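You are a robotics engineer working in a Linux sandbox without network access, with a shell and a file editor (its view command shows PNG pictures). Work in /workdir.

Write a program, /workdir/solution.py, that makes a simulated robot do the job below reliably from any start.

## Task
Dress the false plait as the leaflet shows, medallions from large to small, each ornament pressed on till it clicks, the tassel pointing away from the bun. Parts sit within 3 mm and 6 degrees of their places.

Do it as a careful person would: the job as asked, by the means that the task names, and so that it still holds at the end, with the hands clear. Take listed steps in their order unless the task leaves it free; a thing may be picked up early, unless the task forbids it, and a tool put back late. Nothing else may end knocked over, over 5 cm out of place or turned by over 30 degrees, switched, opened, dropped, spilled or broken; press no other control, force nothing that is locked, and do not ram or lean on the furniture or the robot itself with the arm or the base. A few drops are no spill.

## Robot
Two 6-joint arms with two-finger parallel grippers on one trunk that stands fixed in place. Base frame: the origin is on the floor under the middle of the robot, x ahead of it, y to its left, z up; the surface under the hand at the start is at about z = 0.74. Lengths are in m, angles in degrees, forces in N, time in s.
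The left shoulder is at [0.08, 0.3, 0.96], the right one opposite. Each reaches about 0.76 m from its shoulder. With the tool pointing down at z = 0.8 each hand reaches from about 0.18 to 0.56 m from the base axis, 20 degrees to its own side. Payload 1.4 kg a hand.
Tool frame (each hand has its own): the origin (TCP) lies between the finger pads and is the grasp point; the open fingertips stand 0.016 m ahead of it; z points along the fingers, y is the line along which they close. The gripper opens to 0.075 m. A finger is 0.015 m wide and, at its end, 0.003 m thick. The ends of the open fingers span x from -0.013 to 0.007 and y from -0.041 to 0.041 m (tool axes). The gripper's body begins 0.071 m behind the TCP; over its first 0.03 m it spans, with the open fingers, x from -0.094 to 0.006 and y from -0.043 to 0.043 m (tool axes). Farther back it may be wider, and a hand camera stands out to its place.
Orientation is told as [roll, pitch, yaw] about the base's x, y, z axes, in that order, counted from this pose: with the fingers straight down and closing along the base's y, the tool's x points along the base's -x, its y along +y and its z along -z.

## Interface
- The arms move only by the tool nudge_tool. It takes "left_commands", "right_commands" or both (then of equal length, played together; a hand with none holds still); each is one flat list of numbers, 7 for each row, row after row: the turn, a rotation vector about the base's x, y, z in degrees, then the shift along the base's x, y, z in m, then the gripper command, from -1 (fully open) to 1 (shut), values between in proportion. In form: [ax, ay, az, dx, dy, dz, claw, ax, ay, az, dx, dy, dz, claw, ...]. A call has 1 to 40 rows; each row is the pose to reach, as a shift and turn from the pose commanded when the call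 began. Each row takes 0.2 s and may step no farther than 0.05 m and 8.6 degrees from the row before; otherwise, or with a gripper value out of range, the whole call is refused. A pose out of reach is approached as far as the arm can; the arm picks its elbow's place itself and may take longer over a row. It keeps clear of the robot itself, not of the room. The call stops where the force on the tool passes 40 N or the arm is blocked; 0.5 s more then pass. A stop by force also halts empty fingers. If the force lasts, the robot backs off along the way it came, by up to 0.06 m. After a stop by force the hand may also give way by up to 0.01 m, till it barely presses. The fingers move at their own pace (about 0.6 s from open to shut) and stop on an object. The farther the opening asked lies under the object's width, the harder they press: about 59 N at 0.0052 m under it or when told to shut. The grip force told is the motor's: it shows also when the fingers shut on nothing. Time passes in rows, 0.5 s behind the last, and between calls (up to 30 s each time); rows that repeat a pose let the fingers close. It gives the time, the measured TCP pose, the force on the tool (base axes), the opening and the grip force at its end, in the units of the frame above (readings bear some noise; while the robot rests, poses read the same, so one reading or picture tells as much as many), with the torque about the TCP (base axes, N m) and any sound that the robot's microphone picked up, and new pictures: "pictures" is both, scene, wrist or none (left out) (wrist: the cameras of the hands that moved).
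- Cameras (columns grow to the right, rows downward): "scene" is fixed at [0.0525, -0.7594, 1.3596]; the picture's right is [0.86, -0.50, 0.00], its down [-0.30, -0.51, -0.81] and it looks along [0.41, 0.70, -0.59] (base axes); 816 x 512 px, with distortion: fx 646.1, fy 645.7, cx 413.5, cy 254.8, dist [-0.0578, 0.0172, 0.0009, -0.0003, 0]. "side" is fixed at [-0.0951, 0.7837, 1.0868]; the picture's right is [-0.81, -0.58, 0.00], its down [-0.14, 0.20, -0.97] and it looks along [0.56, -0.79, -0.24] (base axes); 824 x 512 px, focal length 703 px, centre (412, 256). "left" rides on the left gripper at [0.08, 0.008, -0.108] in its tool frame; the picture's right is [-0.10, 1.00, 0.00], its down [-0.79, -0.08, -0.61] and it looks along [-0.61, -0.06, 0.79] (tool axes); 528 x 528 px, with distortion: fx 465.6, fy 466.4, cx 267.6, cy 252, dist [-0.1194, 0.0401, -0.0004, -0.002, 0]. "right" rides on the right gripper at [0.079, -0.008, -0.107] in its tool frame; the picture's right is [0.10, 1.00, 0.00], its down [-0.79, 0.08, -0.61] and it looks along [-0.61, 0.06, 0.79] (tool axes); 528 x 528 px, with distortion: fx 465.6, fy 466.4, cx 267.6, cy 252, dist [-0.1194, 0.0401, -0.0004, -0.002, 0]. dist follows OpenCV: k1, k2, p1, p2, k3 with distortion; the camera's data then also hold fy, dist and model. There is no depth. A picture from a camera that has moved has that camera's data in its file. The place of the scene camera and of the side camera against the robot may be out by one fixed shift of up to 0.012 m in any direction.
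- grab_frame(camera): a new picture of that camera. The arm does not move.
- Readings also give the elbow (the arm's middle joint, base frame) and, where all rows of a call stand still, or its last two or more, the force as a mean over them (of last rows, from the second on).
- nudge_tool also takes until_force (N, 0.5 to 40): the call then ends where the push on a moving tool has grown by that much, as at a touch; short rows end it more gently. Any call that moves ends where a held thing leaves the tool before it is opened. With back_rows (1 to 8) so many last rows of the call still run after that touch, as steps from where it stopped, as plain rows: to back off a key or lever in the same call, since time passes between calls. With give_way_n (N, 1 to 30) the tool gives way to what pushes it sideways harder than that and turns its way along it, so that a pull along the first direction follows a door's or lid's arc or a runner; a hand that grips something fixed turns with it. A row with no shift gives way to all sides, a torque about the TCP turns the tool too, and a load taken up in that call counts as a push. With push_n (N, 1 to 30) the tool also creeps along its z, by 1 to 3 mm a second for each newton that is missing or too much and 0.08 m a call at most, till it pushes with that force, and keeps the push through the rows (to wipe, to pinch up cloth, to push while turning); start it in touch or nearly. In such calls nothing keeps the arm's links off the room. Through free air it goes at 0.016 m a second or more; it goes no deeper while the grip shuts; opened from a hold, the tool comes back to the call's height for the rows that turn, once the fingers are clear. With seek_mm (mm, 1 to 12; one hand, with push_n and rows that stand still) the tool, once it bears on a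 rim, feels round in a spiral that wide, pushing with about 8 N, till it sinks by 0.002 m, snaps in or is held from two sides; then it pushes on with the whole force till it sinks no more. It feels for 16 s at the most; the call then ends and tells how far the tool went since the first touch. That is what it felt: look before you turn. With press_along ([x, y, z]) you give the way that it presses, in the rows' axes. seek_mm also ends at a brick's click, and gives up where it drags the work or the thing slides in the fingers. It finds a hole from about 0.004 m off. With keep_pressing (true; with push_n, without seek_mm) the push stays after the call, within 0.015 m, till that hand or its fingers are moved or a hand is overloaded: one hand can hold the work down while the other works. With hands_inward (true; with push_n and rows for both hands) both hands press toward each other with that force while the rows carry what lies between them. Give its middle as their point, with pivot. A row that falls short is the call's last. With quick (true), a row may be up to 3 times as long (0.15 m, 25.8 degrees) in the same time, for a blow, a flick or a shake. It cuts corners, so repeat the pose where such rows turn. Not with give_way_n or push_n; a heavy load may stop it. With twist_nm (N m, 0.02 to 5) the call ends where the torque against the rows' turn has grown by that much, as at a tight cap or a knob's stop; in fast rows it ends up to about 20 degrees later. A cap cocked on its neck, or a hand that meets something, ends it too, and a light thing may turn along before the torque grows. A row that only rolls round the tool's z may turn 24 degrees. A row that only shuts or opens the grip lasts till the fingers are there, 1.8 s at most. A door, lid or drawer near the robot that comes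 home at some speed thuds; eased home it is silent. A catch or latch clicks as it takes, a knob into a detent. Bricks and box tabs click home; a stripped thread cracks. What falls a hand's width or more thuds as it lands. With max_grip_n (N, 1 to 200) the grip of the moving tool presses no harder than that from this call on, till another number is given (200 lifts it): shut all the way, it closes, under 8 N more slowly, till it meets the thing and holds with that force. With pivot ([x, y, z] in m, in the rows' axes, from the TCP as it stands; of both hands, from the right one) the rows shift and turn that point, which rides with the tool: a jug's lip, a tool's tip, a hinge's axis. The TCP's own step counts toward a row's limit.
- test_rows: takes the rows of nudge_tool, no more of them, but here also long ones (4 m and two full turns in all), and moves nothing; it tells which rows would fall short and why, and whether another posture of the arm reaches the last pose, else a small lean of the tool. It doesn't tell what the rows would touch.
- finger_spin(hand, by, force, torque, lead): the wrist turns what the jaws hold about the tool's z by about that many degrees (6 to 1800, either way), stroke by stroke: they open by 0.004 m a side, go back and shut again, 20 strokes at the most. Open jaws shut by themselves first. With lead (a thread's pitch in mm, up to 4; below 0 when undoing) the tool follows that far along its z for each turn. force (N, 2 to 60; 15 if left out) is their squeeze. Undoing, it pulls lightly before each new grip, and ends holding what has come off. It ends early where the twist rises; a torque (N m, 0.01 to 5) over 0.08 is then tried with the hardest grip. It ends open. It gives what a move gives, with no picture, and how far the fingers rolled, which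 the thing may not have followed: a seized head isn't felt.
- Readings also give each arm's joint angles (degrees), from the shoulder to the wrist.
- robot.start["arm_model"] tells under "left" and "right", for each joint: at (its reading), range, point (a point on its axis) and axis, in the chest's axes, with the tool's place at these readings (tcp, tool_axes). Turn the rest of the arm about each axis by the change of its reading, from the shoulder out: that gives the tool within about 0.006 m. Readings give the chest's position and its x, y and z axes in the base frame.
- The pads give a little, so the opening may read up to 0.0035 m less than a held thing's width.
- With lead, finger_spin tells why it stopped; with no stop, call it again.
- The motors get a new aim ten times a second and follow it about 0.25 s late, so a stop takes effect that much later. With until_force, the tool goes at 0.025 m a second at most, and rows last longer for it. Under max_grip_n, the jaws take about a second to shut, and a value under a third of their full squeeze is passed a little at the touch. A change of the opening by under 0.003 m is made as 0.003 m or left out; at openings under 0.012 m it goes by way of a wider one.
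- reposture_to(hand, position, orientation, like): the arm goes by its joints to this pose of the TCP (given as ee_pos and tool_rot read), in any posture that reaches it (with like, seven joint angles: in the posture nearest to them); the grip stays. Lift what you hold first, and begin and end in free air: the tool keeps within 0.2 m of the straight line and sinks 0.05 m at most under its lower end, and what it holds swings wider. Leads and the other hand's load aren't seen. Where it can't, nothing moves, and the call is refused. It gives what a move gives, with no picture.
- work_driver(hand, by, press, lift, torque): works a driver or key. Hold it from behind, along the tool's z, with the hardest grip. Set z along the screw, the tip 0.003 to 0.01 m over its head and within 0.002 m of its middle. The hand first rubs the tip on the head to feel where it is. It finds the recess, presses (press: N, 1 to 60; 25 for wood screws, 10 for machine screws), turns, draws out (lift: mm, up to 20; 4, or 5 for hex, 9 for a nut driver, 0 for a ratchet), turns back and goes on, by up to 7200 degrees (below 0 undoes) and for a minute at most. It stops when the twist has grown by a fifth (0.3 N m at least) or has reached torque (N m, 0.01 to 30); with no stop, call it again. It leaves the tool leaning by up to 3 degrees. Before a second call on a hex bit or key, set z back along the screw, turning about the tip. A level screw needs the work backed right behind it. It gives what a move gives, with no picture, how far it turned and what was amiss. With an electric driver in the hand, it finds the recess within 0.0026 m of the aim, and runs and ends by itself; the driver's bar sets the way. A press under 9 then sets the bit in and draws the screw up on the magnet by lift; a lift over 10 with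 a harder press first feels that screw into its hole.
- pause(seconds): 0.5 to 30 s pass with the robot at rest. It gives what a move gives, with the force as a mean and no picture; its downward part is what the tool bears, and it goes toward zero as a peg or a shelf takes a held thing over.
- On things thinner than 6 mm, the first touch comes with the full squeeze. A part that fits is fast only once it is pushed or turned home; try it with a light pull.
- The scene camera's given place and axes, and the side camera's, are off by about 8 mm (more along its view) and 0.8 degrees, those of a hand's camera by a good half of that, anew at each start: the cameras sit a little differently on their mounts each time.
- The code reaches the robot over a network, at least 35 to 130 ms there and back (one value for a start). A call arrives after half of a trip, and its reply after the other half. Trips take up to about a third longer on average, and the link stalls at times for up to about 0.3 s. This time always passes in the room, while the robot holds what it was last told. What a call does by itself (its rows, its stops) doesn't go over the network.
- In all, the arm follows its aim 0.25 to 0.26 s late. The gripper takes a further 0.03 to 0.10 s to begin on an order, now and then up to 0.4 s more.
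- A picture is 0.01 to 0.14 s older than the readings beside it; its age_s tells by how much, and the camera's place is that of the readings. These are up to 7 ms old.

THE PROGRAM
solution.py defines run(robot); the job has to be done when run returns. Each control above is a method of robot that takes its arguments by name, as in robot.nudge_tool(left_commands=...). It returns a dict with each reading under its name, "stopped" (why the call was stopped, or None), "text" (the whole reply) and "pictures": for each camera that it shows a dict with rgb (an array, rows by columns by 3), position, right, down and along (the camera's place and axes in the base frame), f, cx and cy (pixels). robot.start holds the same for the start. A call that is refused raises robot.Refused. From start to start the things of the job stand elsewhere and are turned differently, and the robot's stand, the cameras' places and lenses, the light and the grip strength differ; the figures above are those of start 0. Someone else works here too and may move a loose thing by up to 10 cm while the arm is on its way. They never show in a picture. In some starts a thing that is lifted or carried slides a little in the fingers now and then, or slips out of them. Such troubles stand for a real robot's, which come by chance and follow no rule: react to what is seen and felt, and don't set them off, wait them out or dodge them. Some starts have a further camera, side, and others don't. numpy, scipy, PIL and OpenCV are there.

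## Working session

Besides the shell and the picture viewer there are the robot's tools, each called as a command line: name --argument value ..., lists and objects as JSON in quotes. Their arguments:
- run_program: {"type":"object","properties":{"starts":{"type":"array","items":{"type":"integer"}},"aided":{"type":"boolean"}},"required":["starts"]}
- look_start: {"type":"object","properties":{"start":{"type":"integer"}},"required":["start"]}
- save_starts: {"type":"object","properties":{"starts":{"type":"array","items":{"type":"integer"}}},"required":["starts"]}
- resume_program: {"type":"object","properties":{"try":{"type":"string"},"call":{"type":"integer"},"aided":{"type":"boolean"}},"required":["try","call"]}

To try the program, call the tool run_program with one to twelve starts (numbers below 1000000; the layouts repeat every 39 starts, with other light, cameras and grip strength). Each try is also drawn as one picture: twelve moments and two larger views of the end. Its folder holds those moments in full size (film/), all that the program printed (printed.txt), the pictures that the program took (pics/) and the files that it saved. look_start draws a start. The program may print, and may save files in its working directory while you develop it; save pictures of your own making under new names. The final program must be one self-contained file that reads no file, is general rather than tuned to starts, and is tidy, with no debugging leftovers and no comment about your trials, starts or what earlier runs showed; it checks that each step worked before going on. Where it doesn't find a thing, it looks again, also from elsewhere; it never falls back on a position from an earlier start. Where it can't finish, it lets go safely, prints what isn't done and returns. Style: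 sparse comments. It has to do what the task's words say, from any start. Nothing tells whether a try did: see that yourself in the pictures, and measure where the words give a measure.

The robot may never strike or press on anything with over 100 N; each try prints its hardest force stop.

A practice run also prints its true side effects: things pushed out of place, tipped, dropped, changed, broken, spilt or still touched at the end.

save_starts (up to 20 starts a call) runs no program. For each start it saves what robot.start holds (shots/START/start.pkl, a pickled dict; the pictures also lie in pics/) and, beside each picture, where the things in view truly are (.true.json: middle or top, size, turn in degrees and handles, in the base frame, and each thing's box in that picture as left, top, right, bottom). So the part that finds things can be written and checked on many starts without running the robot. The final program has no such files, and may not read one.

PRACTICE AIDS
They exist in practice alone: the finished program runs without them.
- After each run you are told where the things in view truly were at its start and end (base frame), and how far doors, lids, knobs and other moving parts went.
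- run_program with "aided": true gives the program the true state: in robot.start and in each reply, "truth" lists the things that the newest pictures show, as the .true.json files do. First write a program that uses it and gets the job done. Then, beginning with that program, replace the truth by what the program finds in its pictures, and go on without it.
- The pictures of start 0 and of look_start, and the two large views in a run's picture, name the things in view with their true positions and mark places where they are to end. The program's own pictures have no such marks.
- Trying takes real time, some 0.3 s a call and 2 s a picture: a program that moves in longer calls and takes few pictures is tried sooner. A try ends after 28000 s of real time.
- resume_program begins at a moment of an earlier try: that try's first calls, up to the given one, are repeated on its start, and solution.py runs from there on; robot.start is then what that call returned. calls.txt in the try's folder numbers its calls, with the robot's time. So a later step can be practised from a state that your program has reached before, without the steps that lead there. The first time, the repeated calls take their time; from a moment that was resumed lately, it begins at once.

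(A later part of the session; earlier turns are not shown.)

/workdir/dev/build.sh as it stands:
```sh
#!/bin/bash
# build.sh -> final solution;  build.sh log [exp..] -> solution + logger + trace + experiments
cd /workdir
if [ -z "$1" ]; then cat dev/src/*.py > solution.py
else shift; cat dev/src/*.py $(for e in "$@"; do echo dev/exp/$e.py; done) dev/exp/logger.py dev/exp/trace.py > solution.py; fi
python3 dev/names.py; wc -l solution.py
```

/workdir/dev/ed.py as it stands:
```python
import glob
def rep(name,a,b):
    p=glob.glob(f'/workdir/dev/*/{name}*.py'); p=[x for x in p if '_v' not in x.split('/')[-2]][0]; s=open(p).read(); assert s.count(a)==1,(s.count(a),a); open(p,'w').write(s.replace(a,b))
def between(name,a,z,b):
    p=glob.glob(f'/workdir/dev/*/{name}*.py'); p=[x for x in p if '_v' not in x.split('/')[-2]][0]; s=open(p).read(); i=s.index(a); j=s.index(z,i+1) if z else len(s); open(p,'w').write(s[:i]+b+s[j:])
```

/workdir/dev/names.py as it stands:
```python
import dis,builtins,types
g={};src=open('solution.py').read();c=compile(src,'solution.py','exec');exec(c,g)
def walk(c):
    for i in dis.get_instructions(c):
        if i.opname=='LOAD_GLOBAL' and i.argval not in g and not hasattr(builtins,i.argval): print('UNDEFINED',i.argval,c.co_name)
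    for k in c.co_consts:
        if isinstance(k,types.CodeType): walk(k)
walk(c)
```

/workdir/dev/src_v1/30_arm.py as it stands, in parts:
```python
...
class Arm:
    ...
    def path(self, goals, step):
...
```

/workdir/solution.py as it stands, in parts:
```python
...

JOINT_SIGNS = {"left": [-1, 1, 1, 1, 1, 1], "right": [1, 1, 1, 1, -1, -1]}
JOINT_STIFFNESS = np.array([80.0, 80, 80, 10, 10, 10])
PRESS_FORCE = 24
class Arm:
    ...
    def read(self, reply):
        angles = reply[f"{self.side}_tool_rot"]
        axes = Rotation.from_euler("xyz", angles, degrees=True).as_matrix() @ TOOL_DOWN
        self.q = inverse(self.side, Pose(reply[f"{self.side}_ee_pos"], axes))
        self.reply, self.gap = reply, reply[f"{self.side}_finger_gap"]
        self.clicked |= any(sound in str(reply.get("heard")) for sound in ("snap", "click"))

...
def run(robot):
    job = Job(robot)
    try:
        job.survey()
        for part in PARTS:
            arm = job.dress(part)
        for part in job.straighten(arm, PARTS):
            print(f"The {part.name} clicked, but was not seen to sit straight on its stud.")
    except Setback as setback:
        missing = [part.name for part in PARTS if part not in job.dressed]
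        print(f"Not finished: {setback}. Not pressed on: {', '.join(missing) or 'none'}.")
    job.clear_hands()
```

View /workdir/dev/a.png

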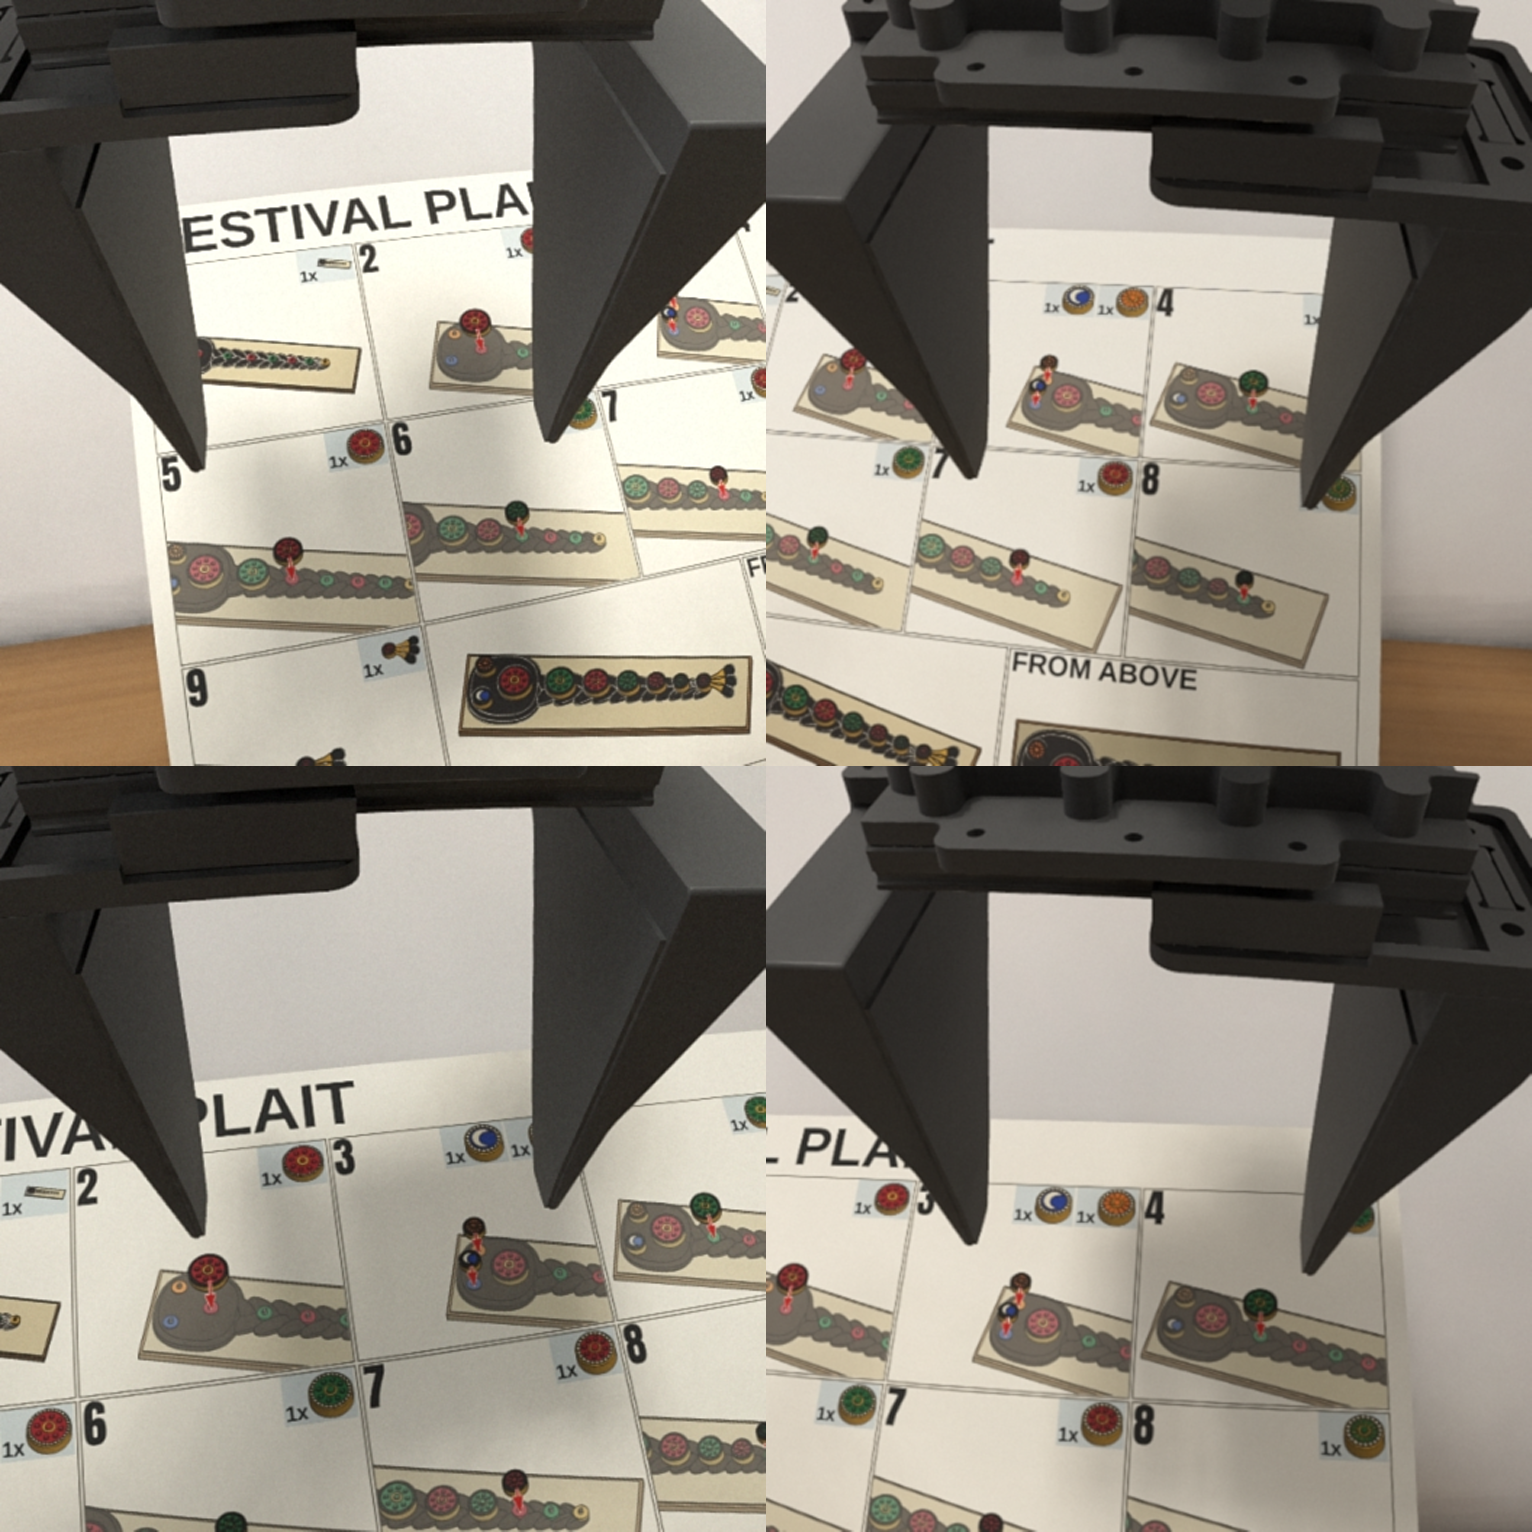

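```bash
cd /workdir/dev; cat > /tmp/e.py <<'EOF'
import sys,glob; sys.path.insert(0,'/workdir/dev')
from ed import *
rep('30','''JOINT_SIGNS = {"left": [-1, 1, 1, 1, 1, 1], "right": [1, 1, 1, 1, -1, -1]}
''','')
rep('60','''    except Setback as setback:
        missing''','''    except (Setback, robot.Refused, ValueError) as setback:
        missing''')
fs=sorted(glob.glob('/workdir/dev/src/*.py'))
for f in fs:
    s=open(f).read().strip('\n')+'\n'+('' if f==fs[-1] else '\n\n')
    open(f,'w').write(s)
EOF
python3 /tmp/e.py; cd ..; dev/build.sh; grep -n -B3 -A1 '^# ----' solution.py | head -40
python3 - <<'EOF'
import re,ast
src=open('/workdir/solution.py').read()
t=ast.parse(src)
names=set()
for n in ast.walk(t):
    if isinstance(n,(ast.FunctionDef,ast.ClassDef)): names.add(n.name)
for n in t.body:
    if isinstance(n,ast.Assign):
        for x in ast.walk(n.targets[0]):
            if isinstance(x,ast.Name): names.add(x.id)
    if isinstance(n,(ast.Import,ast.ImportFrom)):
        for a in n.names: names.add(a.asname or a.name)
print([n for n in names if len(re.findall(r'\b'+n+r'\b',src))<2])
EOF
dev/build.sh log
```

```text
1344 solution.py
113-    return Pose([*part.stud, FACE_HEIGHT])
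114-
115-
116:# ---------------------------------------------------------------- kinematics
117-
--
185-    return [(hull + [0, gap / 2, 0]) * [1, sign, 1] for hull in FINGER_HULLS for sign in (-1, 1)]
186-
187-
188:# -------------------------------------------------------------------- vision
189-
--
653-    return ranked(found)[0] if found else None
654-
655-
656:# ---------------------------------------------------------------------- arms
657-
--
852-        self.go(self.tool.moved(0.015 * UP), self.tool.moved(0.05 * UP), step=0.008)
853-
854-
855:# ----------------------------------------------------------------------- map
856-
--
938-        return True
939-
940-
941:# ------------------------------------------------------------------ planning
942-
--
1089-        return [first, last, goal]
1090-
1091-
1092:# ------------------------------------------------------------------- the job
1093-
['__call__', '__getitem__', '__contains__', '__sub__', '__matmul__', 'run', 'PIN_HEIGHT']
1440 solution.py
```

run_program --starts '[390,392,393,395,396,399,402,404,419,420,422,423]' --aided true

```text
start 390: the program ran to its end; ended at 507 s after 293 calls; force stops 0; side effects: none; picture: runs/027_start390/film.png
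truly, at the start (base frame, m): false plait middle [0.355, 0.006, 0.759], turned -93.0 degrees; large head jewel middle [0.461, -0.395, 0.75], turned -90.0 degrees; sun ornament middle [0.414, 0.293, 0.75], turned -89.0 degrees; moon ornament middle [0.374, -0.31, 0.75], turned -90.0 degrees; large medallion middle [0.499, 0.382, 0.75], turned -89.0 degrees; large medallion middle [0.501, 0.297, 0.75], turned -89.0 degrees; medium medallion middle [0.466, -0.31, 0.75], turned -90.0 degrees; small medallion middle [0.412, 0.383, 0.75], turned -89.0 degrees; small medallion middle [0.455, 0.339, 0.75], turned -89.0 degrees; plait tassel middle [0.381, -0.388, 0.754], turned -90.0 degrees; folded uniform t-shirt middle [0.19, 0.655, 0.771], turned -89.0 degrees; folded uniform t-shirt middle [0.193, 0.659, 0.75], turned -91.0 degrees; jewellery tray middle [0.421, -0.355, 0.745], turned -90.0 degrees; school bottle middle [0.318, -0.63, 0.813], turned -90.0 degrees; jewellery tray middle [0.458, 0.339, 0.745], turned -89.0 degrees; bottle leaflet middle [0.517, -0.76, 0.873], turned -90.0 degrees
truly, at the end (base frame, m): false plait middle [0.355, 0.006, 0.759], turned -92.0 degrees; large head jewel middle [0.361, 0.148, 0.779], turned -92.0 degrees; sun ornament middle [0.389, 0.191, 0.779], turned -92.0 degrees; moon ornament middle [0.337, 0.194, 0.779], turned -93.0 degrees; large medallion middle [0.359, 0.081, 0.779], turned -93.0 degrees; large medallion middle [0.356, 0.027, 0.779], turned -92.0 degrees; medium medallion middle [0.354, -0.022, 0.779], turned -92.0 degrees; small medallion middle [0.352, -0.066, 0.779], turned -93.0 degrees; small medallion middle [0.35, -0.105, 0.779], turned -92.0 degrees; plait tassel middle [0.348, -0.163, 0.782],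 turned -92.0 degrees; jewellery tray middle [0.422, -0.356, 0.745], turned -90.0 degrees; jewellery tray middle [0.458, 0.339, 0.745], turned -89.0 degrees; school bottle middle [0.318, -0.63, 0.813], turned -90.0 degrees; folded uniform t-shirt middle [0.19, 0.655, 0.771], turned -89.0 degrees; folded uniform t-shirt middle [0.193, 0.659, 0.75], turned -91.0 degrees
Setback c87 the sun has moved

start 392: the program ran to its end; ended at 595 s after 336 calls; force stops 0; side effects: none; picture: runs/027_start392/film.png
truly, at the start (base frame, m): false plait middle [0.421, -0.013, 0.759], turned -94.0 degrees; large head jewel middle [0.496, -0.411, 0.75], turned -91.0 degrees; sun ornament middle [0.396, 0.311, 0.75], turned -81.0 degrees; moon ornament middle [0.411, -0.324, 0.75], turned -91.0 degrees; large medallion middle [0.468, 0.411, 0.75], turned -81.0 degrees; large medallion middle [0.483, 0.327, 0.75], turned -81.0 degrees; medium medallion middle [0.503, -0.326, 0.75], turned -91.0 degrees; small medallion middle [0.382, 0.4, 0.75], turned -81.0 degrees; small medallion middle [0.431, 0.362, 0.75], turned -81.0 degrees; plait tassel middle [0.416, -0.402, 0.754], turned -91.0 degrees; jewellery tray middle [0.457, -0.37, 0.745], turned -91.0 degrees; school bottle middle [0.368, -0.63, 0.813], turned -90.0 degrees; drinking spout middle [0.218, -0.58, 0.755], turned 90.0 degrees; jewellery tray middle [0.433, 0.363, 0.745], turned -81.0 degrees; screw lid middle [0.273, -0.645, 0.761], turned 90.0 degrees; plait leaflet middle [0.627, 0.02, 0.873], turned -87.0 degrees
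truly, at the end (base frame, m): false plait middle [0.421, -0.012, 0.759], turned -94.0 degrees; large head jewel middle [0.43, 0.129, 0.779], turned -93.0 degrees; sun ornament middle [0.459, 0.173, 0.779], turned -94.0 degrees; moon ornament middle [0.407, 0.176, 0.779], turned -93.0 degrees; large medallion middle [0.426, 0.063, 0.779], turned -94.0 degrees; large medallion middle [0.422, 0.009, 0.779], turned -93.0 degrees; medium medallion middle [0.419, -0.04, 0.779], turned -93.0 degrees; small medallion middle [0.416, -0.084, 0.779], turned -93.0 degrees; small medallion middle [0.414, -0.123, 0.779], turned -93.0 degrees; plait tassel middle [0.41, -0.181, 0.782], turned -94.0 degrees; jewellery tray middle [0.433, 0.363, 0.745], turned -81.0 degrees; jewellery tray middle [0.457, -0.37, 0.745], turned -91.0 degrees; drinking spout middle [0.218, -0.58, 0.755], turned 90.0 degrees; school bottle middle [0.368, -0.63, 0.813], turned -90.0 degrees; folded uniform t-shirt middle [0.24, 0.655, 0.771], turned -89.0 degrees; screw lid middle [0.273, -0.645, 0.761], turned 90.0 degrees

start 393: the program ran to its end; ended at 769 s after 454 calls; force stops 0; side effects: none; picture: runs/027_start393/film.png
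truly, at the start (base frame, m): false plait middle [0.45, -0.147, 0.759], turned -89.0 degrees; large head jewel middle [0.49, -0.545, 0.75], turned -92.0 degrees; sun ornament middle [0.423, 0.145, 0.75], turned -78.0 degrees; moon ornament middle [0.405, -0.458, 0.75], turned -92.0 degrees; large medallion middle [0.491, 0.248, 0.75], turned -78.0 degrees; large medallion middle [0.509, 0.165, 0.75], turned -78.0 degrees; medium medallion middle [0.497, -0.461, 0.75], turned -92.0 degrees; small medallion middle [0.405, 0.234, 0.75], turned -78.0 degrees; small medallion middle [0.455, 0.198, 0.75], turned -78.0 degrees; plait tassel middle [0.41, -0.536, 0.754], turned -92.0 degrees; folded uniform t-shirt middle [0.24, 0.505, 0.771], turned -89.0 degrees; folded uniform t-shirt middle [0.243, 0.509, 0.75], turned -91.0 degrees; plait leaflet middle [0.639, -0.172, 0.873], turned -91.0 degrees; jewellery tray middle [0.458, 0.199, 0.745], turned -78.0 degrees
truly, at the end (base frame, m): false plait middle [0.449, -0.147, 0.759], turned -89.0 degrees; large head jewel middle [0.447, -0.005, 0.779], turned -89.0 degrees; sun ornament middle [0.472, 0.04, 0.779], turned -89.0 degrees; moon ornament middle [0.42, 0.04, 0.779], turned -89.0 degrees; large medallion middle [0.448, -0.072, 0.779], turned -89.0 degrees; large medallion middle [0.448, -0.126, 0.779], turned -89.0 degrees; medium medallion middle [0.449, -0.175, 0.779], turned -89.0 degrees; small medallion middle [0.45, -0.219, 0.779], turned -89.0 degrees; small medallion middle [0.45, -0.258, 0.779], turned -88.0 degrees; plait tassel middle [0.451, -0.316, 0.782], turned -89.0 degrees; folded uniform t-shirt middle [0.24, 0.505, 0.771], turned -89.0 degrees; folded uniform t-shirt middle [0.243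, 0.509, 0.75], turned -91.0 degrees; jewellery tray middle [0.45, -0.501, 0.745], turned -92.0 degrees; jewellery tray middle [0.458, 0.198, 0.745], turned -78.0 degrees; plait leaflet middle [0.639, -0.172, 0.873], turned -91.0 degrees; drinking spout middle [0.218, -0.73, 0.755], turned 90.0 degrees
No click [ 0.4 -0.7  2.6] False 8
No click [-0.5 -0.5  2.2] False 8
Setback c119 the moon did not click
No click [-1.3  1.1  1.8] False 8

start 395: the program ran to its end; ended at 533 s after 308 calls; force stops 0; side effects: none; picture: runs/027_start395/film.png
truly, at the start (base frame, m): false plait middle [0.357, 0.052, 0.759], turned -87.0 degrees; large head jewel middle [0.418, -0.347, 0.75], turned -97.0 degrees; sun ornament middle [0.412, 0.368, 0.75], turned -89.0 degrees; moon ornament middle [0.341, -0.252, 0.75], turned -97.0 degrees; large medallion middle [0.497, 0.456, 0.75], turned -89.0 degrees; large medallion middle [0.5, 0.371, 0.75], turned -89.0 degrees; medium medallion middle [0.433, -0.263, 0.75], turned -97.0 degrees; small medallion middle [0.41, 0.458, 0.75], turned -89.0 degrees; small medallion middle [0.453, 0.414, 0.75], turned -89.0 degrees; plait tassel middle [0.339, -0.33, 0.754], turned -97.0 degrees; jewellery tray middle [0.383, -0.302, 0.745], turned -97.0 degrees; school bottle middle [0.318, -0.58, 0.813], turned -90.0 degrees; jewellery tray middle [0.456, 0.414, 0.745], turned -89.0 degrees; drinking spout middle [0.168, -0.53, 0.755], turned 90.0 degrees; screw lid middle [0.223, -0.595, 0.761], turned 90.0 degrees; dust cap middle [0.118, -0.605, 0.764], turned 90.0 degrees
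truly, at the end (base frame, m): false plait middle [0.357, 0.052, 0.759], turned -87.0 degrees; large head jewel middle [0.35, 0.194, 0.779], turned -87.0 degrees; sun ornament middle [0.374, 0.24, 0.779], turned -87.0 degrees; moon ornament middle [0.322, 0.238, 0.779], turned -87.0 degrees; large medallion middle [0.353, 0.127, 0.779], turned -88.0 degrees; large medallion middle [0.356, 0.073, 0.779], turned -88.0 degrees; medium medallion middle [0.358, 0.024, 0.779], turned -87.0 degrees; small medallion middle [0.36, -0.02, 0.779], turned -88.0 degrees; small medallion middle [0.362, -0.059, 0.779], turned -87.0 degrees; plait tassel middle [0.365, -0.117, 0.782], turned -88.0 degrees; jewellery tray middle [0.383, -0.302, 0.745], turned -97.0 degrees; school bottle middle [0.318, -0.58, 0.813], turned -90.0 degrees; jewellery tray middle [0.456, 0.414, 0.745], turned -89.0 degrees; drinking spout middle [0.168, -0.53, 0.755], turned 90.0 degrees; screw lid middle [0.223, -0.595, 0.761], turned 90.0 degrees; dust cap middle [0.118, -0.605, 0.764], turned 90.0 degrees

start 396: the program ran to its end; ended at 536 s after 302 calls; force stops 0; side effects: none; picture: runs/027_start396/film.png
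truly, at the start (base frame, m): false plait middle [0.43, -0.011, 0.759], turned -89.0 degrees; large head jewel middle [0.606, -0.408, 0.75], turned -98.0 degrees; sun ornament middle [0.421, 0.305, 0.75], turned -86.0 degrees; moon ornament middle [0.531, -0.312, 0.75], turned -98.0 degrees; large medallion middle [0.502, 0.398, 0.75], turned -86.0 degrees; large medallion middle [0.509, 0.313, 0.75], turned -86.0 degrees; medium medallion middle [0.622, -0.325, 0.75], turned -98.0 degrees; small medallion middle [0.415, 0.394, 0.75], turned -86.0 degrees; small medallion middle [0.46, 0.352, 0.75], turned -86.0 degrees; plait tassel middle [0.527, -0.391, 0.754], turned -98.0 degrees; jewellery tray middle [0.463, 0.353, 0.745], turned -86.0 degrees; jewellery tray middle [0.572, -0.363, 0.745], turned -98.0 degrees
truly, at the end (base frame, m): false plait middle [0.43, -0.011, 0.759], turned -89.0 degrees; large head jewel middle [0.427, 0.131, 0.779], turned -88.0 degrees; sun ornament middle [0.452, 0.177, 0.779], turned -89.0 degrees; moon ornament middle [0.4, 0.175, 0.779], turned -89.0 degrees; large medallion middle [0.428, 0.064, 0.779], turned -89.0 degrees; large medallion middle [0.43, 0.01, 0.779], turned -88.0 degrees; medium medallion middle [0.431, -0.039, 0.779], turned -88.0 degrees; small medallion middle [0.432, -0.083, 0.779], turned -88.0 degrees; small medallion middle [0.433, -0.122, 0.779], turned -88.0 degrees; plait tassel middle [0.434, -0.18, 0.782], turned -89.0 degrees; jewellery tray middle [0.463, 0.353, 0.745], turned -86.0 degrees; folded uniform t-shirt middle [0.24, 0.655, 0.771], turned -89.0 degrees; jewellery tray middle [0.572, -0.363, 0.745], turned -98.0 degrees; folded uniform t-shirt middle [0.243, 0.659, 0.75],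 turned -91.0 degrees

start 399: the program ran to its end; ended at 566 s after 333 calls; force stops 0; side effects: none; picture: runs/027_start399/film.png
truly, at the start (base frame, m): false plait middle [0.376, -0.103, 0.759], turned -87.0 degrees; large head jewel middle [0.48, -0.513, 0.75], turned -90.0 degrees; sun ornament middle [0.431, 0.206, 0.75], turned -99.0 degrees; moon ornament middle [0.393, -0.428, 0.75], turned -90.0 degrees; large medallion middle [0.53, 0.278, 0.75], turned -99.0 degrees; large medallion middle [0.518, 0.194, 0.75], turned -99.0 degrees; medium medallion middle [0.485, -0.428, 0.75], turned -90.0 degrees; small medallion middle [0.445, 0.295, 0.75], turned -99.0 degrees; small medallion middle [0.479, 0.244, 0.75], turned -99.0 degrees; plait tassel middle [0.4, -0.506, 0.754], turned -90.0 degrees; folded uniform t-shirt middle [0.19, 0.555, 0.771], turned -89.0 degrees; folded uniform t-shirt middle [0.193, 0.559, 0.75], turned -91.0 degrees; jewellery tray middle [0.44, -0.473, 0.745], turned -90.0 degrees; school bottle middle [0.318, -0.73, 0.813], turned -90.0 degrees; drinking spout middle [0.168, -0.68, 0.755], turned 90.0 degrees; jewellery tray middle [0.482, 0.243, 0.745], turned -99.0 degrees
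truly, at the end (base frame, m): false plait middle [0.374, -0.103, 0.759], turned -87.0 degrees; large head jewel middle [0.367, 0.039, 0.779], turned -87.0 degrees; sun ornament middle [0.391, 0.085, 0.779], turned -87.0 degrees; moon ornament middle [0.339, 0.082, 0.779], turned -87.0 degrees; large medallion middle [0.371, -0.028, 0.779], turned -87.0 degrees; large medallion middle [0.373, -0.082, 0.779], turned -87.0 degrees; medium medallion middle [0.376, -0.131, 0.779], turned -87.0 degrees; small medallion middle [0.378, -0.175, 0.779], turned -87.0 degrees; small medallion middle [0.38, -0.214, 0.779], turned -87.0 degrees; plait tassel middle [0.383, -0.272, 0.782], turned -88.0 degrees; jewellery tray middle [0.439, -0.473, 0.745], turned -90.0 degrees; folded uniform t-shirt middle [0.19, 0.555, 0.771], turned -89.0 degrees; folded uniform t-shirt middle [0.193, 0.559, 0.75], turned -91.0 degrees; jewellery tray middle [0.482, 0.243, 0.745], turned -99.0 degrees; school bottle middle [0.318, -0.73, 0.813], turned -90.0 degrees; drinking spout middle [0.168, -0.68, 0.755], turned 90.0 degrees
Setback c296 the tassel has moved
Setback c298 the tassel has moved

start 402: the program ran to its end; ended at 573 s after 324 calls; force stops 0; side effects: none; picture: runs/027_start402/film.png
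truly, at the start (base frame, m): false plait middle [0.442, -0.038, 0.759], turned -94.0 degrees; large head jewel middle [0.511, -0.422, 0.75], turned -90.0 degrees; sun ornament middle [0.441, 0.275, 0.75], turned -90.0 degrees; moon ornament middle [0.424, -0.337, 0.75], turned -90.0 degrees; large medallion middle [0.529, 0.361, 0.75], turned -90.0 degrees; large medallion middle [0.529, 0.276, 0.75], turned -90.0 degrees; medium medallion middle [0.516, -0.337, 0.75], turned -90.0 degrees; small medallion middle [0.442, 0.365, 0.75], turned -90.0 degrees; small medallion middle [0.484, 0.319, 0.75], turned -90.0 degrees; plait tassel middle [0.431, -0.415, 0.754], turned -90.0 degrees; folded uniform t-shirt middle [0.24, 0.605, 0.771], turned -89.0 degrees; folded uniform t-shirt middle [0.243, 0.609, 0.75], turned -91.0 degrees; jewellery tray middle [0.471, -0.382, 0.745], turned -90.0 degrees; drinking spout middle [0.218, -0.63, 0.755], turned 90.0 degrees; school bottle middle [0.368, -0.68, 0.813], turned -90.0 degrees; screw lid middle [0.273, -0.695, 0.761], turned 90.0 degrees
truly, at the end (base frame, m): false plait middle [0.442, -0.039, 0.759], turned -94.0 degrees; large head jewel middle [0.452, 0.103, 0.779], turned -94.0 degrees; sun ornament middle [0.481, 0.146, 0.779], turned -94.0 degrees; moon ornament middle [0.429, 0.15, 0.779], turned -94.0 degrees; large medallion middle [0.447, 0.036, 0.779], turned -94.0 degrees; large medallion middle [0.444, -0.018, 0.779], turned -94.0 degrees; medium medallion middle [0.44, -0.067, 0.779], turned -94.0 degrees; small medallion middle [0.437, -0.11, 0.779], turned -94.0 degrees; small medallion middle [0.435, -0.149, 0.779], turned -93.0 degrees; plait tassel middle [0.431, -0.207, 0.782], turned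 -94.0 degrees; jewellery tray middle [0.471, -0.382, 0.745], turned -90.0 degrees; jewellery tray middle [0.487, 0.319, 0.745], turned -90.0 degrees; folded uniform t-shirt middle [0.24, 0.605, 0.771], turned -89.0 degrees; folded uniform t-shirt middle [0.243, 0.609, 0.75], turned -91.0 degrees; drinking spout middle [0.218, -0.63, 0.755], turned 90.0 degrees; school bottle middle [0.368, -0.68, 0.813], turned -90.0 degrees

start 404: the program ran to its end; ended at 531 s after 305 calls; force stops 0; side effects: none; picture: runs/027_start404/film.png
truly, at the start (base frame, m): false plait middle [0.316, -0.002, 0.759], turned -91.0 degrees; large head jewel middle [0.386, -0.408, 0.75], turned -92.0 degrees; sun ornament middle [0.283, 0.307, 0.75], turned -86.0 degrees; moon ornament middle [0.302, -0.32, 0.75], turned -92.0 degrees; large medallion middle [0.364, 0.4, 0.75], turned -86.0 degrees; large medallion middle [0.37, 0.315, 0.75], turned -86.0 degrees; medium medallion middle [0.394, -0.323, 0.75], turned -92.0 degrees; small medallion middle [0.277, 0.397, 0.75], turned -86.0 degrees; small medallion middle [0.322, 0.355, 0.75], turned -86.0 degrees; plait tassel middle [0.306, -0.398, 0.754], turned -92.0 degrees; jewellery tray middle [0.347, -0.367, 0.745], turned -92.0 degrees; jewellery tray middle [0.325, 0.355, 0.745], turned -86.0 degrees; school bottle middle [0.268, -0.63, 0.813], turned -90.0 degrees; screw lid middle [0.173, -0.645, 0.761], turned 90.0 degrees; folded uniform t-shirt middle [0.14, 0.655, 0.771], turned -89.0 degrees; folded uniform t-shirt middle [0.143, 0.659, 0.75], turned -91.0 degrees
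truly, at the end (base frame, m): false plait middle [0.316, -0.002, 0.759], turned -91.0 degrees; large head jewel middle [0.318, 0.14, 0.779], turned -91.0 degrees; sun ornament middle [0.345, 0.184, 0.779], turned -90.0 degrees; moon ornament middle [0.293, 0.185, 0.779], turned -91.0 degrees; large medallion middle [0.317, 0.073, 0.779], turned -91.0 degrees; large medallion middle [0.316, 0.019, 0.779], turned -91.0 degrees; medium medallion middle [0.315, -0.03, 0.779], turned -91.0 degrees; small medallion middle [0.315, -0.074, 0.779], turned -91.0 degrees; small medallion middle [0.314, -0.113, 0.779], turned -91.0 degrees; plait tassel middle [0.313, -0.171, 0.782], turned -91.0 degrees; jewellery tray middle [0.325, 0.355, 0.745], turned -86.0 degrees; jewellery tray middle [0.347, -0.366, 0.745], turned -92.0 degrees; school bottle middle [0.268, -0.63, 0.813], turned -90.0 degrees; screw lid middle [0.173, -0.645, 0.761], turned 90.0 degrees; folded uniform t-shirt middle [0.14, 0.655, 0.771], turned -89.0 degrees; folded uniform t-shirt middle [0.143, 0.659, 0.75], turned -91.0 degrees

start 419: the program ran to its end; ended at 533 s after 317 calls; force stops 0; side effects: none; picture: runs/027_start419/film.png
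truly, at the start (base frame, m): false plait middle [0.361, -0.098, 0.759], turned -85.0 degrees; large head jewel middle [0.524, -0.496, 0.75], turned -94.0 degrees; sun ornament middle [0.444, 0.205, 0.75], turned -90.0 degrees; moon ornament middle [0.444, -0.405, 0.75], turned -94.0 degrees; large medallion middle [0.532, 0.291, 0.75], turned -90.0 degrees; large medallion middle [0.532, 0.206, 0.75], turned -90.0 degrees; medium medallion middle [0.535, -0.412, 0.75], turned -94.0 degrees; small medallion middle [0.445, 0.295, 0.75], turned -90.0 degrees; small medallion middle [0.487, 0.25, 0.75], turned -90.0 degrees; plait tassel middle [0.445, -0.483, 0.754], turned -94.0 degrees; folded uniform t-shirt middle [0.19, 0.555, 0.771], turned -89.0 degrees; folded uniform t-shirt middle [0.193, 0.559, 0.75], turned -91.0 degrees; jewellery tray middle [0.487, -0.453, 0.745], turned -94.0 degrees; school bottle middle [0.318, -0.73, 0.813], turned -90.0 degrees; drinking spout middle [0.168, -0.68, 0.755], turned 90.0 degrees; screw lid middle [0.223, -0.745, 0.761], turned 90.0 degrees
truly, at the end (base frame, m): false plait middle [0.361, -0.097, 0.759], turned -85.0 degrees; large head jewel middle [0.349, 0.044, 0.779], turned -85.0 degrees; sun ornament middle [0.371, 0.092, 0.779], turned -85.0 degrees; moon ornament middle [0.319, 0.087, 0.779], turned -85.0 degrees; large medallion middle [0.355, -0.022, 0.779], turned -85.0 degrees; large medallion middle [0.359, -0.076, 0.779], turned -85.0 degrees; medium medallion middle [0.364, -0.125, 0.779], turned -85.0 degrees; small medallion middle [0.367, -0.169, 0.779], turned -86.0 degrees; small medallion middle [0.371, -0.208, 0.779], turned -85.0 degrees; plait tassel middle [0.376, -0.265, 0.782],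 turned -85.0 degrees; jewellery tray middle [0.487, -0.453, 0.745], turned -94.0 degrees; jewellery tray middle [0.49, 0.25, 0.745], turned -90.0 degrees; school bottle middle [0.318, -0.73, 0.813], turned -90.0 degrees; drinking spout middle [0.168, -0.68, 0.755], turned 90.0 degrees; plait leaflet middle [0.587, -0.082, 0.873], turned -90.0 degrees; screw lid middle [0.223, -0.745, 0.761], turned 90.0 degrees

start 420: the program ran to its end; ended at 599 s after 353 calls; force stops 0; side effects: none; picture: runs/027_start420/film.png
truly, at the start (base frame, m): false plait middle [0.419, 0.054, 0.759], turned -84.0 degrees; large head jewel middle [0.591, -0.35, 0.75], turned -92.0 degrees; sun ornament middle [0.446, 0.372, 0.75], turned -93.0 degrees; moon ornament middle [0.507, -0.262, 0.75], turned -92.0 degrees; large medallion middle [0.537, 0.455, 0.75], turned -93.0 degrees; large medallion middle [0.534, 0.37, 0.75], turned -93.0 degrees; medium medallion middle [0.599, -0.265, 0.75], turned -92.0 degrees; small medallion middle [0.45, 0.462, 0.75], turned -93.0 degrees; small medallion middle [0.49, 0.415, 0.75], turned -93.0 degrees; plait tassel middle [0.511, -0.34, 0.754], turned -92.0 degrees; school bottle middle [0.368, -0.58, 0.813], turned -90.0 degrees; drinking spout middle [0.218, -0.53, 0.755], turned 90.0 degrees; jewellery tray middle [0.493, 0.415, 0.745], turned -93.0 degrees; screw lid middle [0.273, -0.595, 0.761], turned 90.0 degrees; dust cap middle [0.168, -0.605, 0.764], turned 90.0 degrees; jewellery tray middle [0.553, -0.309, 0.745], turned -92.0 degrees
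truly, at the end (base frame, m): false plait middle [0.419, 0.054, 0.759], turned -84.0 degrees; large head jewel middle [0.404, 0.195, 0.779], turned -84.0 degrees; sun ornament middle [0.426, 0.243, 0.779], turned -85.0 degrees; moon ornament middle [0.374, 0.238, 0.779], turned -84.0 degrees; large medallion middle [0.411, 0.129, 0.779], turned -84.0 degrees; large medallion middle [0.417, 0.075, 0.779], turned -84.0 degrees; medium medallion middle [0.422, 0.026, 0.779], turned -84.0 degrees; small medallion middle [0.426, -0.017, 0.779], turned -84.0 degrees; small medallion middle [0.43, -0.056, 0.779], turned -84.0 degrees; plait tassel middle [0.436, -0.114, 0.782], turned -84.0 degrees; school bottle middle [0.368, -0.58, 0.813], turned -90.0 degrees; drinking spout middle [0.218, -0.53, 0.755], turned 90.0 degrees; jewellery tray middle [0.493, 0.415, 0.745], turned -93.0 degrees; screw lid middle [0.273, -0.595, 0.761], turned 90.0 degrees; dust cap middle [0.168, -0.605, 0.764], turned 90.0 degrees; jewellery tray middle [0.553, -0.309, 0.745], turned -92.0 degrees
Setback c20 the head jewel has moved

start 422: the program ran to its end; ended at 580 s after 333 calls; force stops 0; side effects: none; picture: runs/027_start422/film.png
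truly, at the start (base frame, m): false plait middle [0.484, 0.036, 0.759], turned -92.0 degrees; large head jewel middle [0.523, -0.366, 0.75], turned -93.0 degrees; sun ornament middle [0.489, 0.366, 0.75], turned -86.0 degrees; moon ornament middle [0.44, -0.277, 0.75], turned -93.0 degrees; large medallion middle [0.57, 0.459, 0.75], turned -86.0 degrees; large medallion middle [0.576, 0.374, 0.75], turned -86.0 degrees; medium medallion middle [0.532, -0.281, 0.75], turned -93.0 degrees; small medallion middle [0.483, 0.456, 0.75], turned -86.0 degrees; small medallion middle [0.527, 0.414, 0.75], turned -86.0 degrees; plait tassel middle [0.444, -0.355, 0.754], turned -93.0 degrees; folded uniform t-shirt middle [0.29, 0.705, 0.771], turned -89.0 degrees; drinking spout middle [0.268, -0.53, 0.755], turned 90.0 degrees; school bottle middle [0.418, -0.58, 0.813], turned -90.0 degrees; jewellery tray middle [0.485, -0.324, 0.745], turned -93.0 degrees; screw lid middle [0.323, -0.595, 0.761], turned 90.0 degrees; dust cap middle [0.218, -0.605, 0.764], turned 90.0 degrees
truly, at the end (base frame, m): false plait middle [0.484, 0.036, 0.759], turned -93.0 degrees; large head jewel middle [0.49, 0.178, 0.779], turned -93.0 degrees; sun ornament middle [0.518, 0.222, 0.779], turned -93.0 degrees; moon ornament middle [0.466, 0.224, 0.779], turned -93.0 degrees; large medallion middle [0.487, 0.111, 0.779], turned -92.0 degrees; large medallion middle [0.485, 0.057, 0.779], turned -93.0 degrees; medium medallion middle [0.483, 0.008, 0.779], turned -92.0 degrees; small medallion middle [0.481, -0.036, 0.779], turned -92.0 degrees; small medallion middle [0.479, -0.075, 0.779], turned -92.0 degrees; plait tassel middle [0.477, -0.133, 0.782], turned -92.0 degrees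; drinking spout middle [0.268, -0.53, 0.755], turned 90.0 degrees; school bottle middle [0.418, -0.58, 0.813], turned -90.0 degrees; jewellery tray middle [0.485, -0.324, 0.745], turned -93.0 degrees; screw lid middle [0.323, -0.595, 0.761], turned 90.0 degrees; dust cap middle [0.218, -0.605, 0.764], turned 90.0 degrees; jewellery tray middle [0.53, 0.414, 0.745], turned -86.0 degrees

start 423: the program ran to its end; ended at 651 s after 385 calls; force stops 0; side effects: none; picture: runs/027_start423/film.png
truly, at the start (base frame, m): false plait middle [0.409, 0.062, 0.759], turned -89.0 degrees; large head jewel middle [0.583, -0.313, 0.75], turned -88.0 degrees; sun ornament middle [0.439, 0.372, 0.75], turned -98.0 degrees; moon ornament middle [0.493, -0.231, 0.75], turned -88.0 degrees; large medallion middle [0.537, 0.447, 0.75], turned -98.0 degrees; large medallion middle [0.526, 0.363, 0.75], turned -98.0 degrees; medium medallion middle [0.585, -0.228, 0.75], turned -88.0 degrees; small medallion middle [0.451, 0.461, 0.75], turned -98.0 degrees; small medallion middle [0.486, 0.411, 0.75], turned -98.0 degrees; plait tassel middle [0.502, -0.308, 0.754], turned -88.0 degrees; school bottle middle [0.368, -0.58, 0.813], turned -90.0 degrees; folded uniform t-shirt middle [0.24, 0.705, 0.771], turned -89.0 degrees; drinking spout middle [0.218, -0.53, 0.755], turned 90.0 degrees; folded uniform t-shirt middle [0.243, 0.709, 0.75], turned -91.0 degrees; screw lid middle [0.273, -0.595, 0.761], turned 90.0 degrees; dust cap middle [0.168, -0.605, 0.764], turned 90.0 degrees
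truly, at the end (base frame, m): false plait middle [0.408, 0.063, 0.759], turned -89.0 degrees; large head jewel middle [0.407, 0.205, 0.779], turned -90.0 degrees; sun ornament middle [0.432, 0.251, 0.779], turned -90.0 degrees; moon ornament middle [0.38, 0.25, 0.779], turned -90.0 degrees; large medallion middle [0.407, 0.138, 0.779], turned -90.0 degrees; large medallion middle [0.408, 0.084, 0.779], turned -89.0 degrees; medium medallion middle [0.408, 0.035, 0.779], turned -90.0 degrees; small medallion middle [0.409, -0.009, 0.779], turned -90.0 degrees; small medallion middle [0.409, -0.048, 0.779], turned -89.0 degrees; plait tassel middle [0.41, -0.106, 0.782], turned -89.0 degrees; school bottle middle [0.368, -0.58, 0.813], turned -90.0 degrees; drinking spout middle [0.218, -0.53, 0.755], turned 90.0 degrees; jewellery tray middle [0.489, 0.411, 0.745], turned -98.0 degrees; screw lid middle [0.273, -0.595, 0.761], turned 90.0 degrees; dust cap middle [0.168, -0.605, 0.764], turned 90.0 degrees; jewellery tray middle [0.541, -0.274, 0.745], turned -88.0 degrees
Setback c337 stopped in row 11 (right hand): the held thing left the tool; the commanded pose is now the measured one
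```

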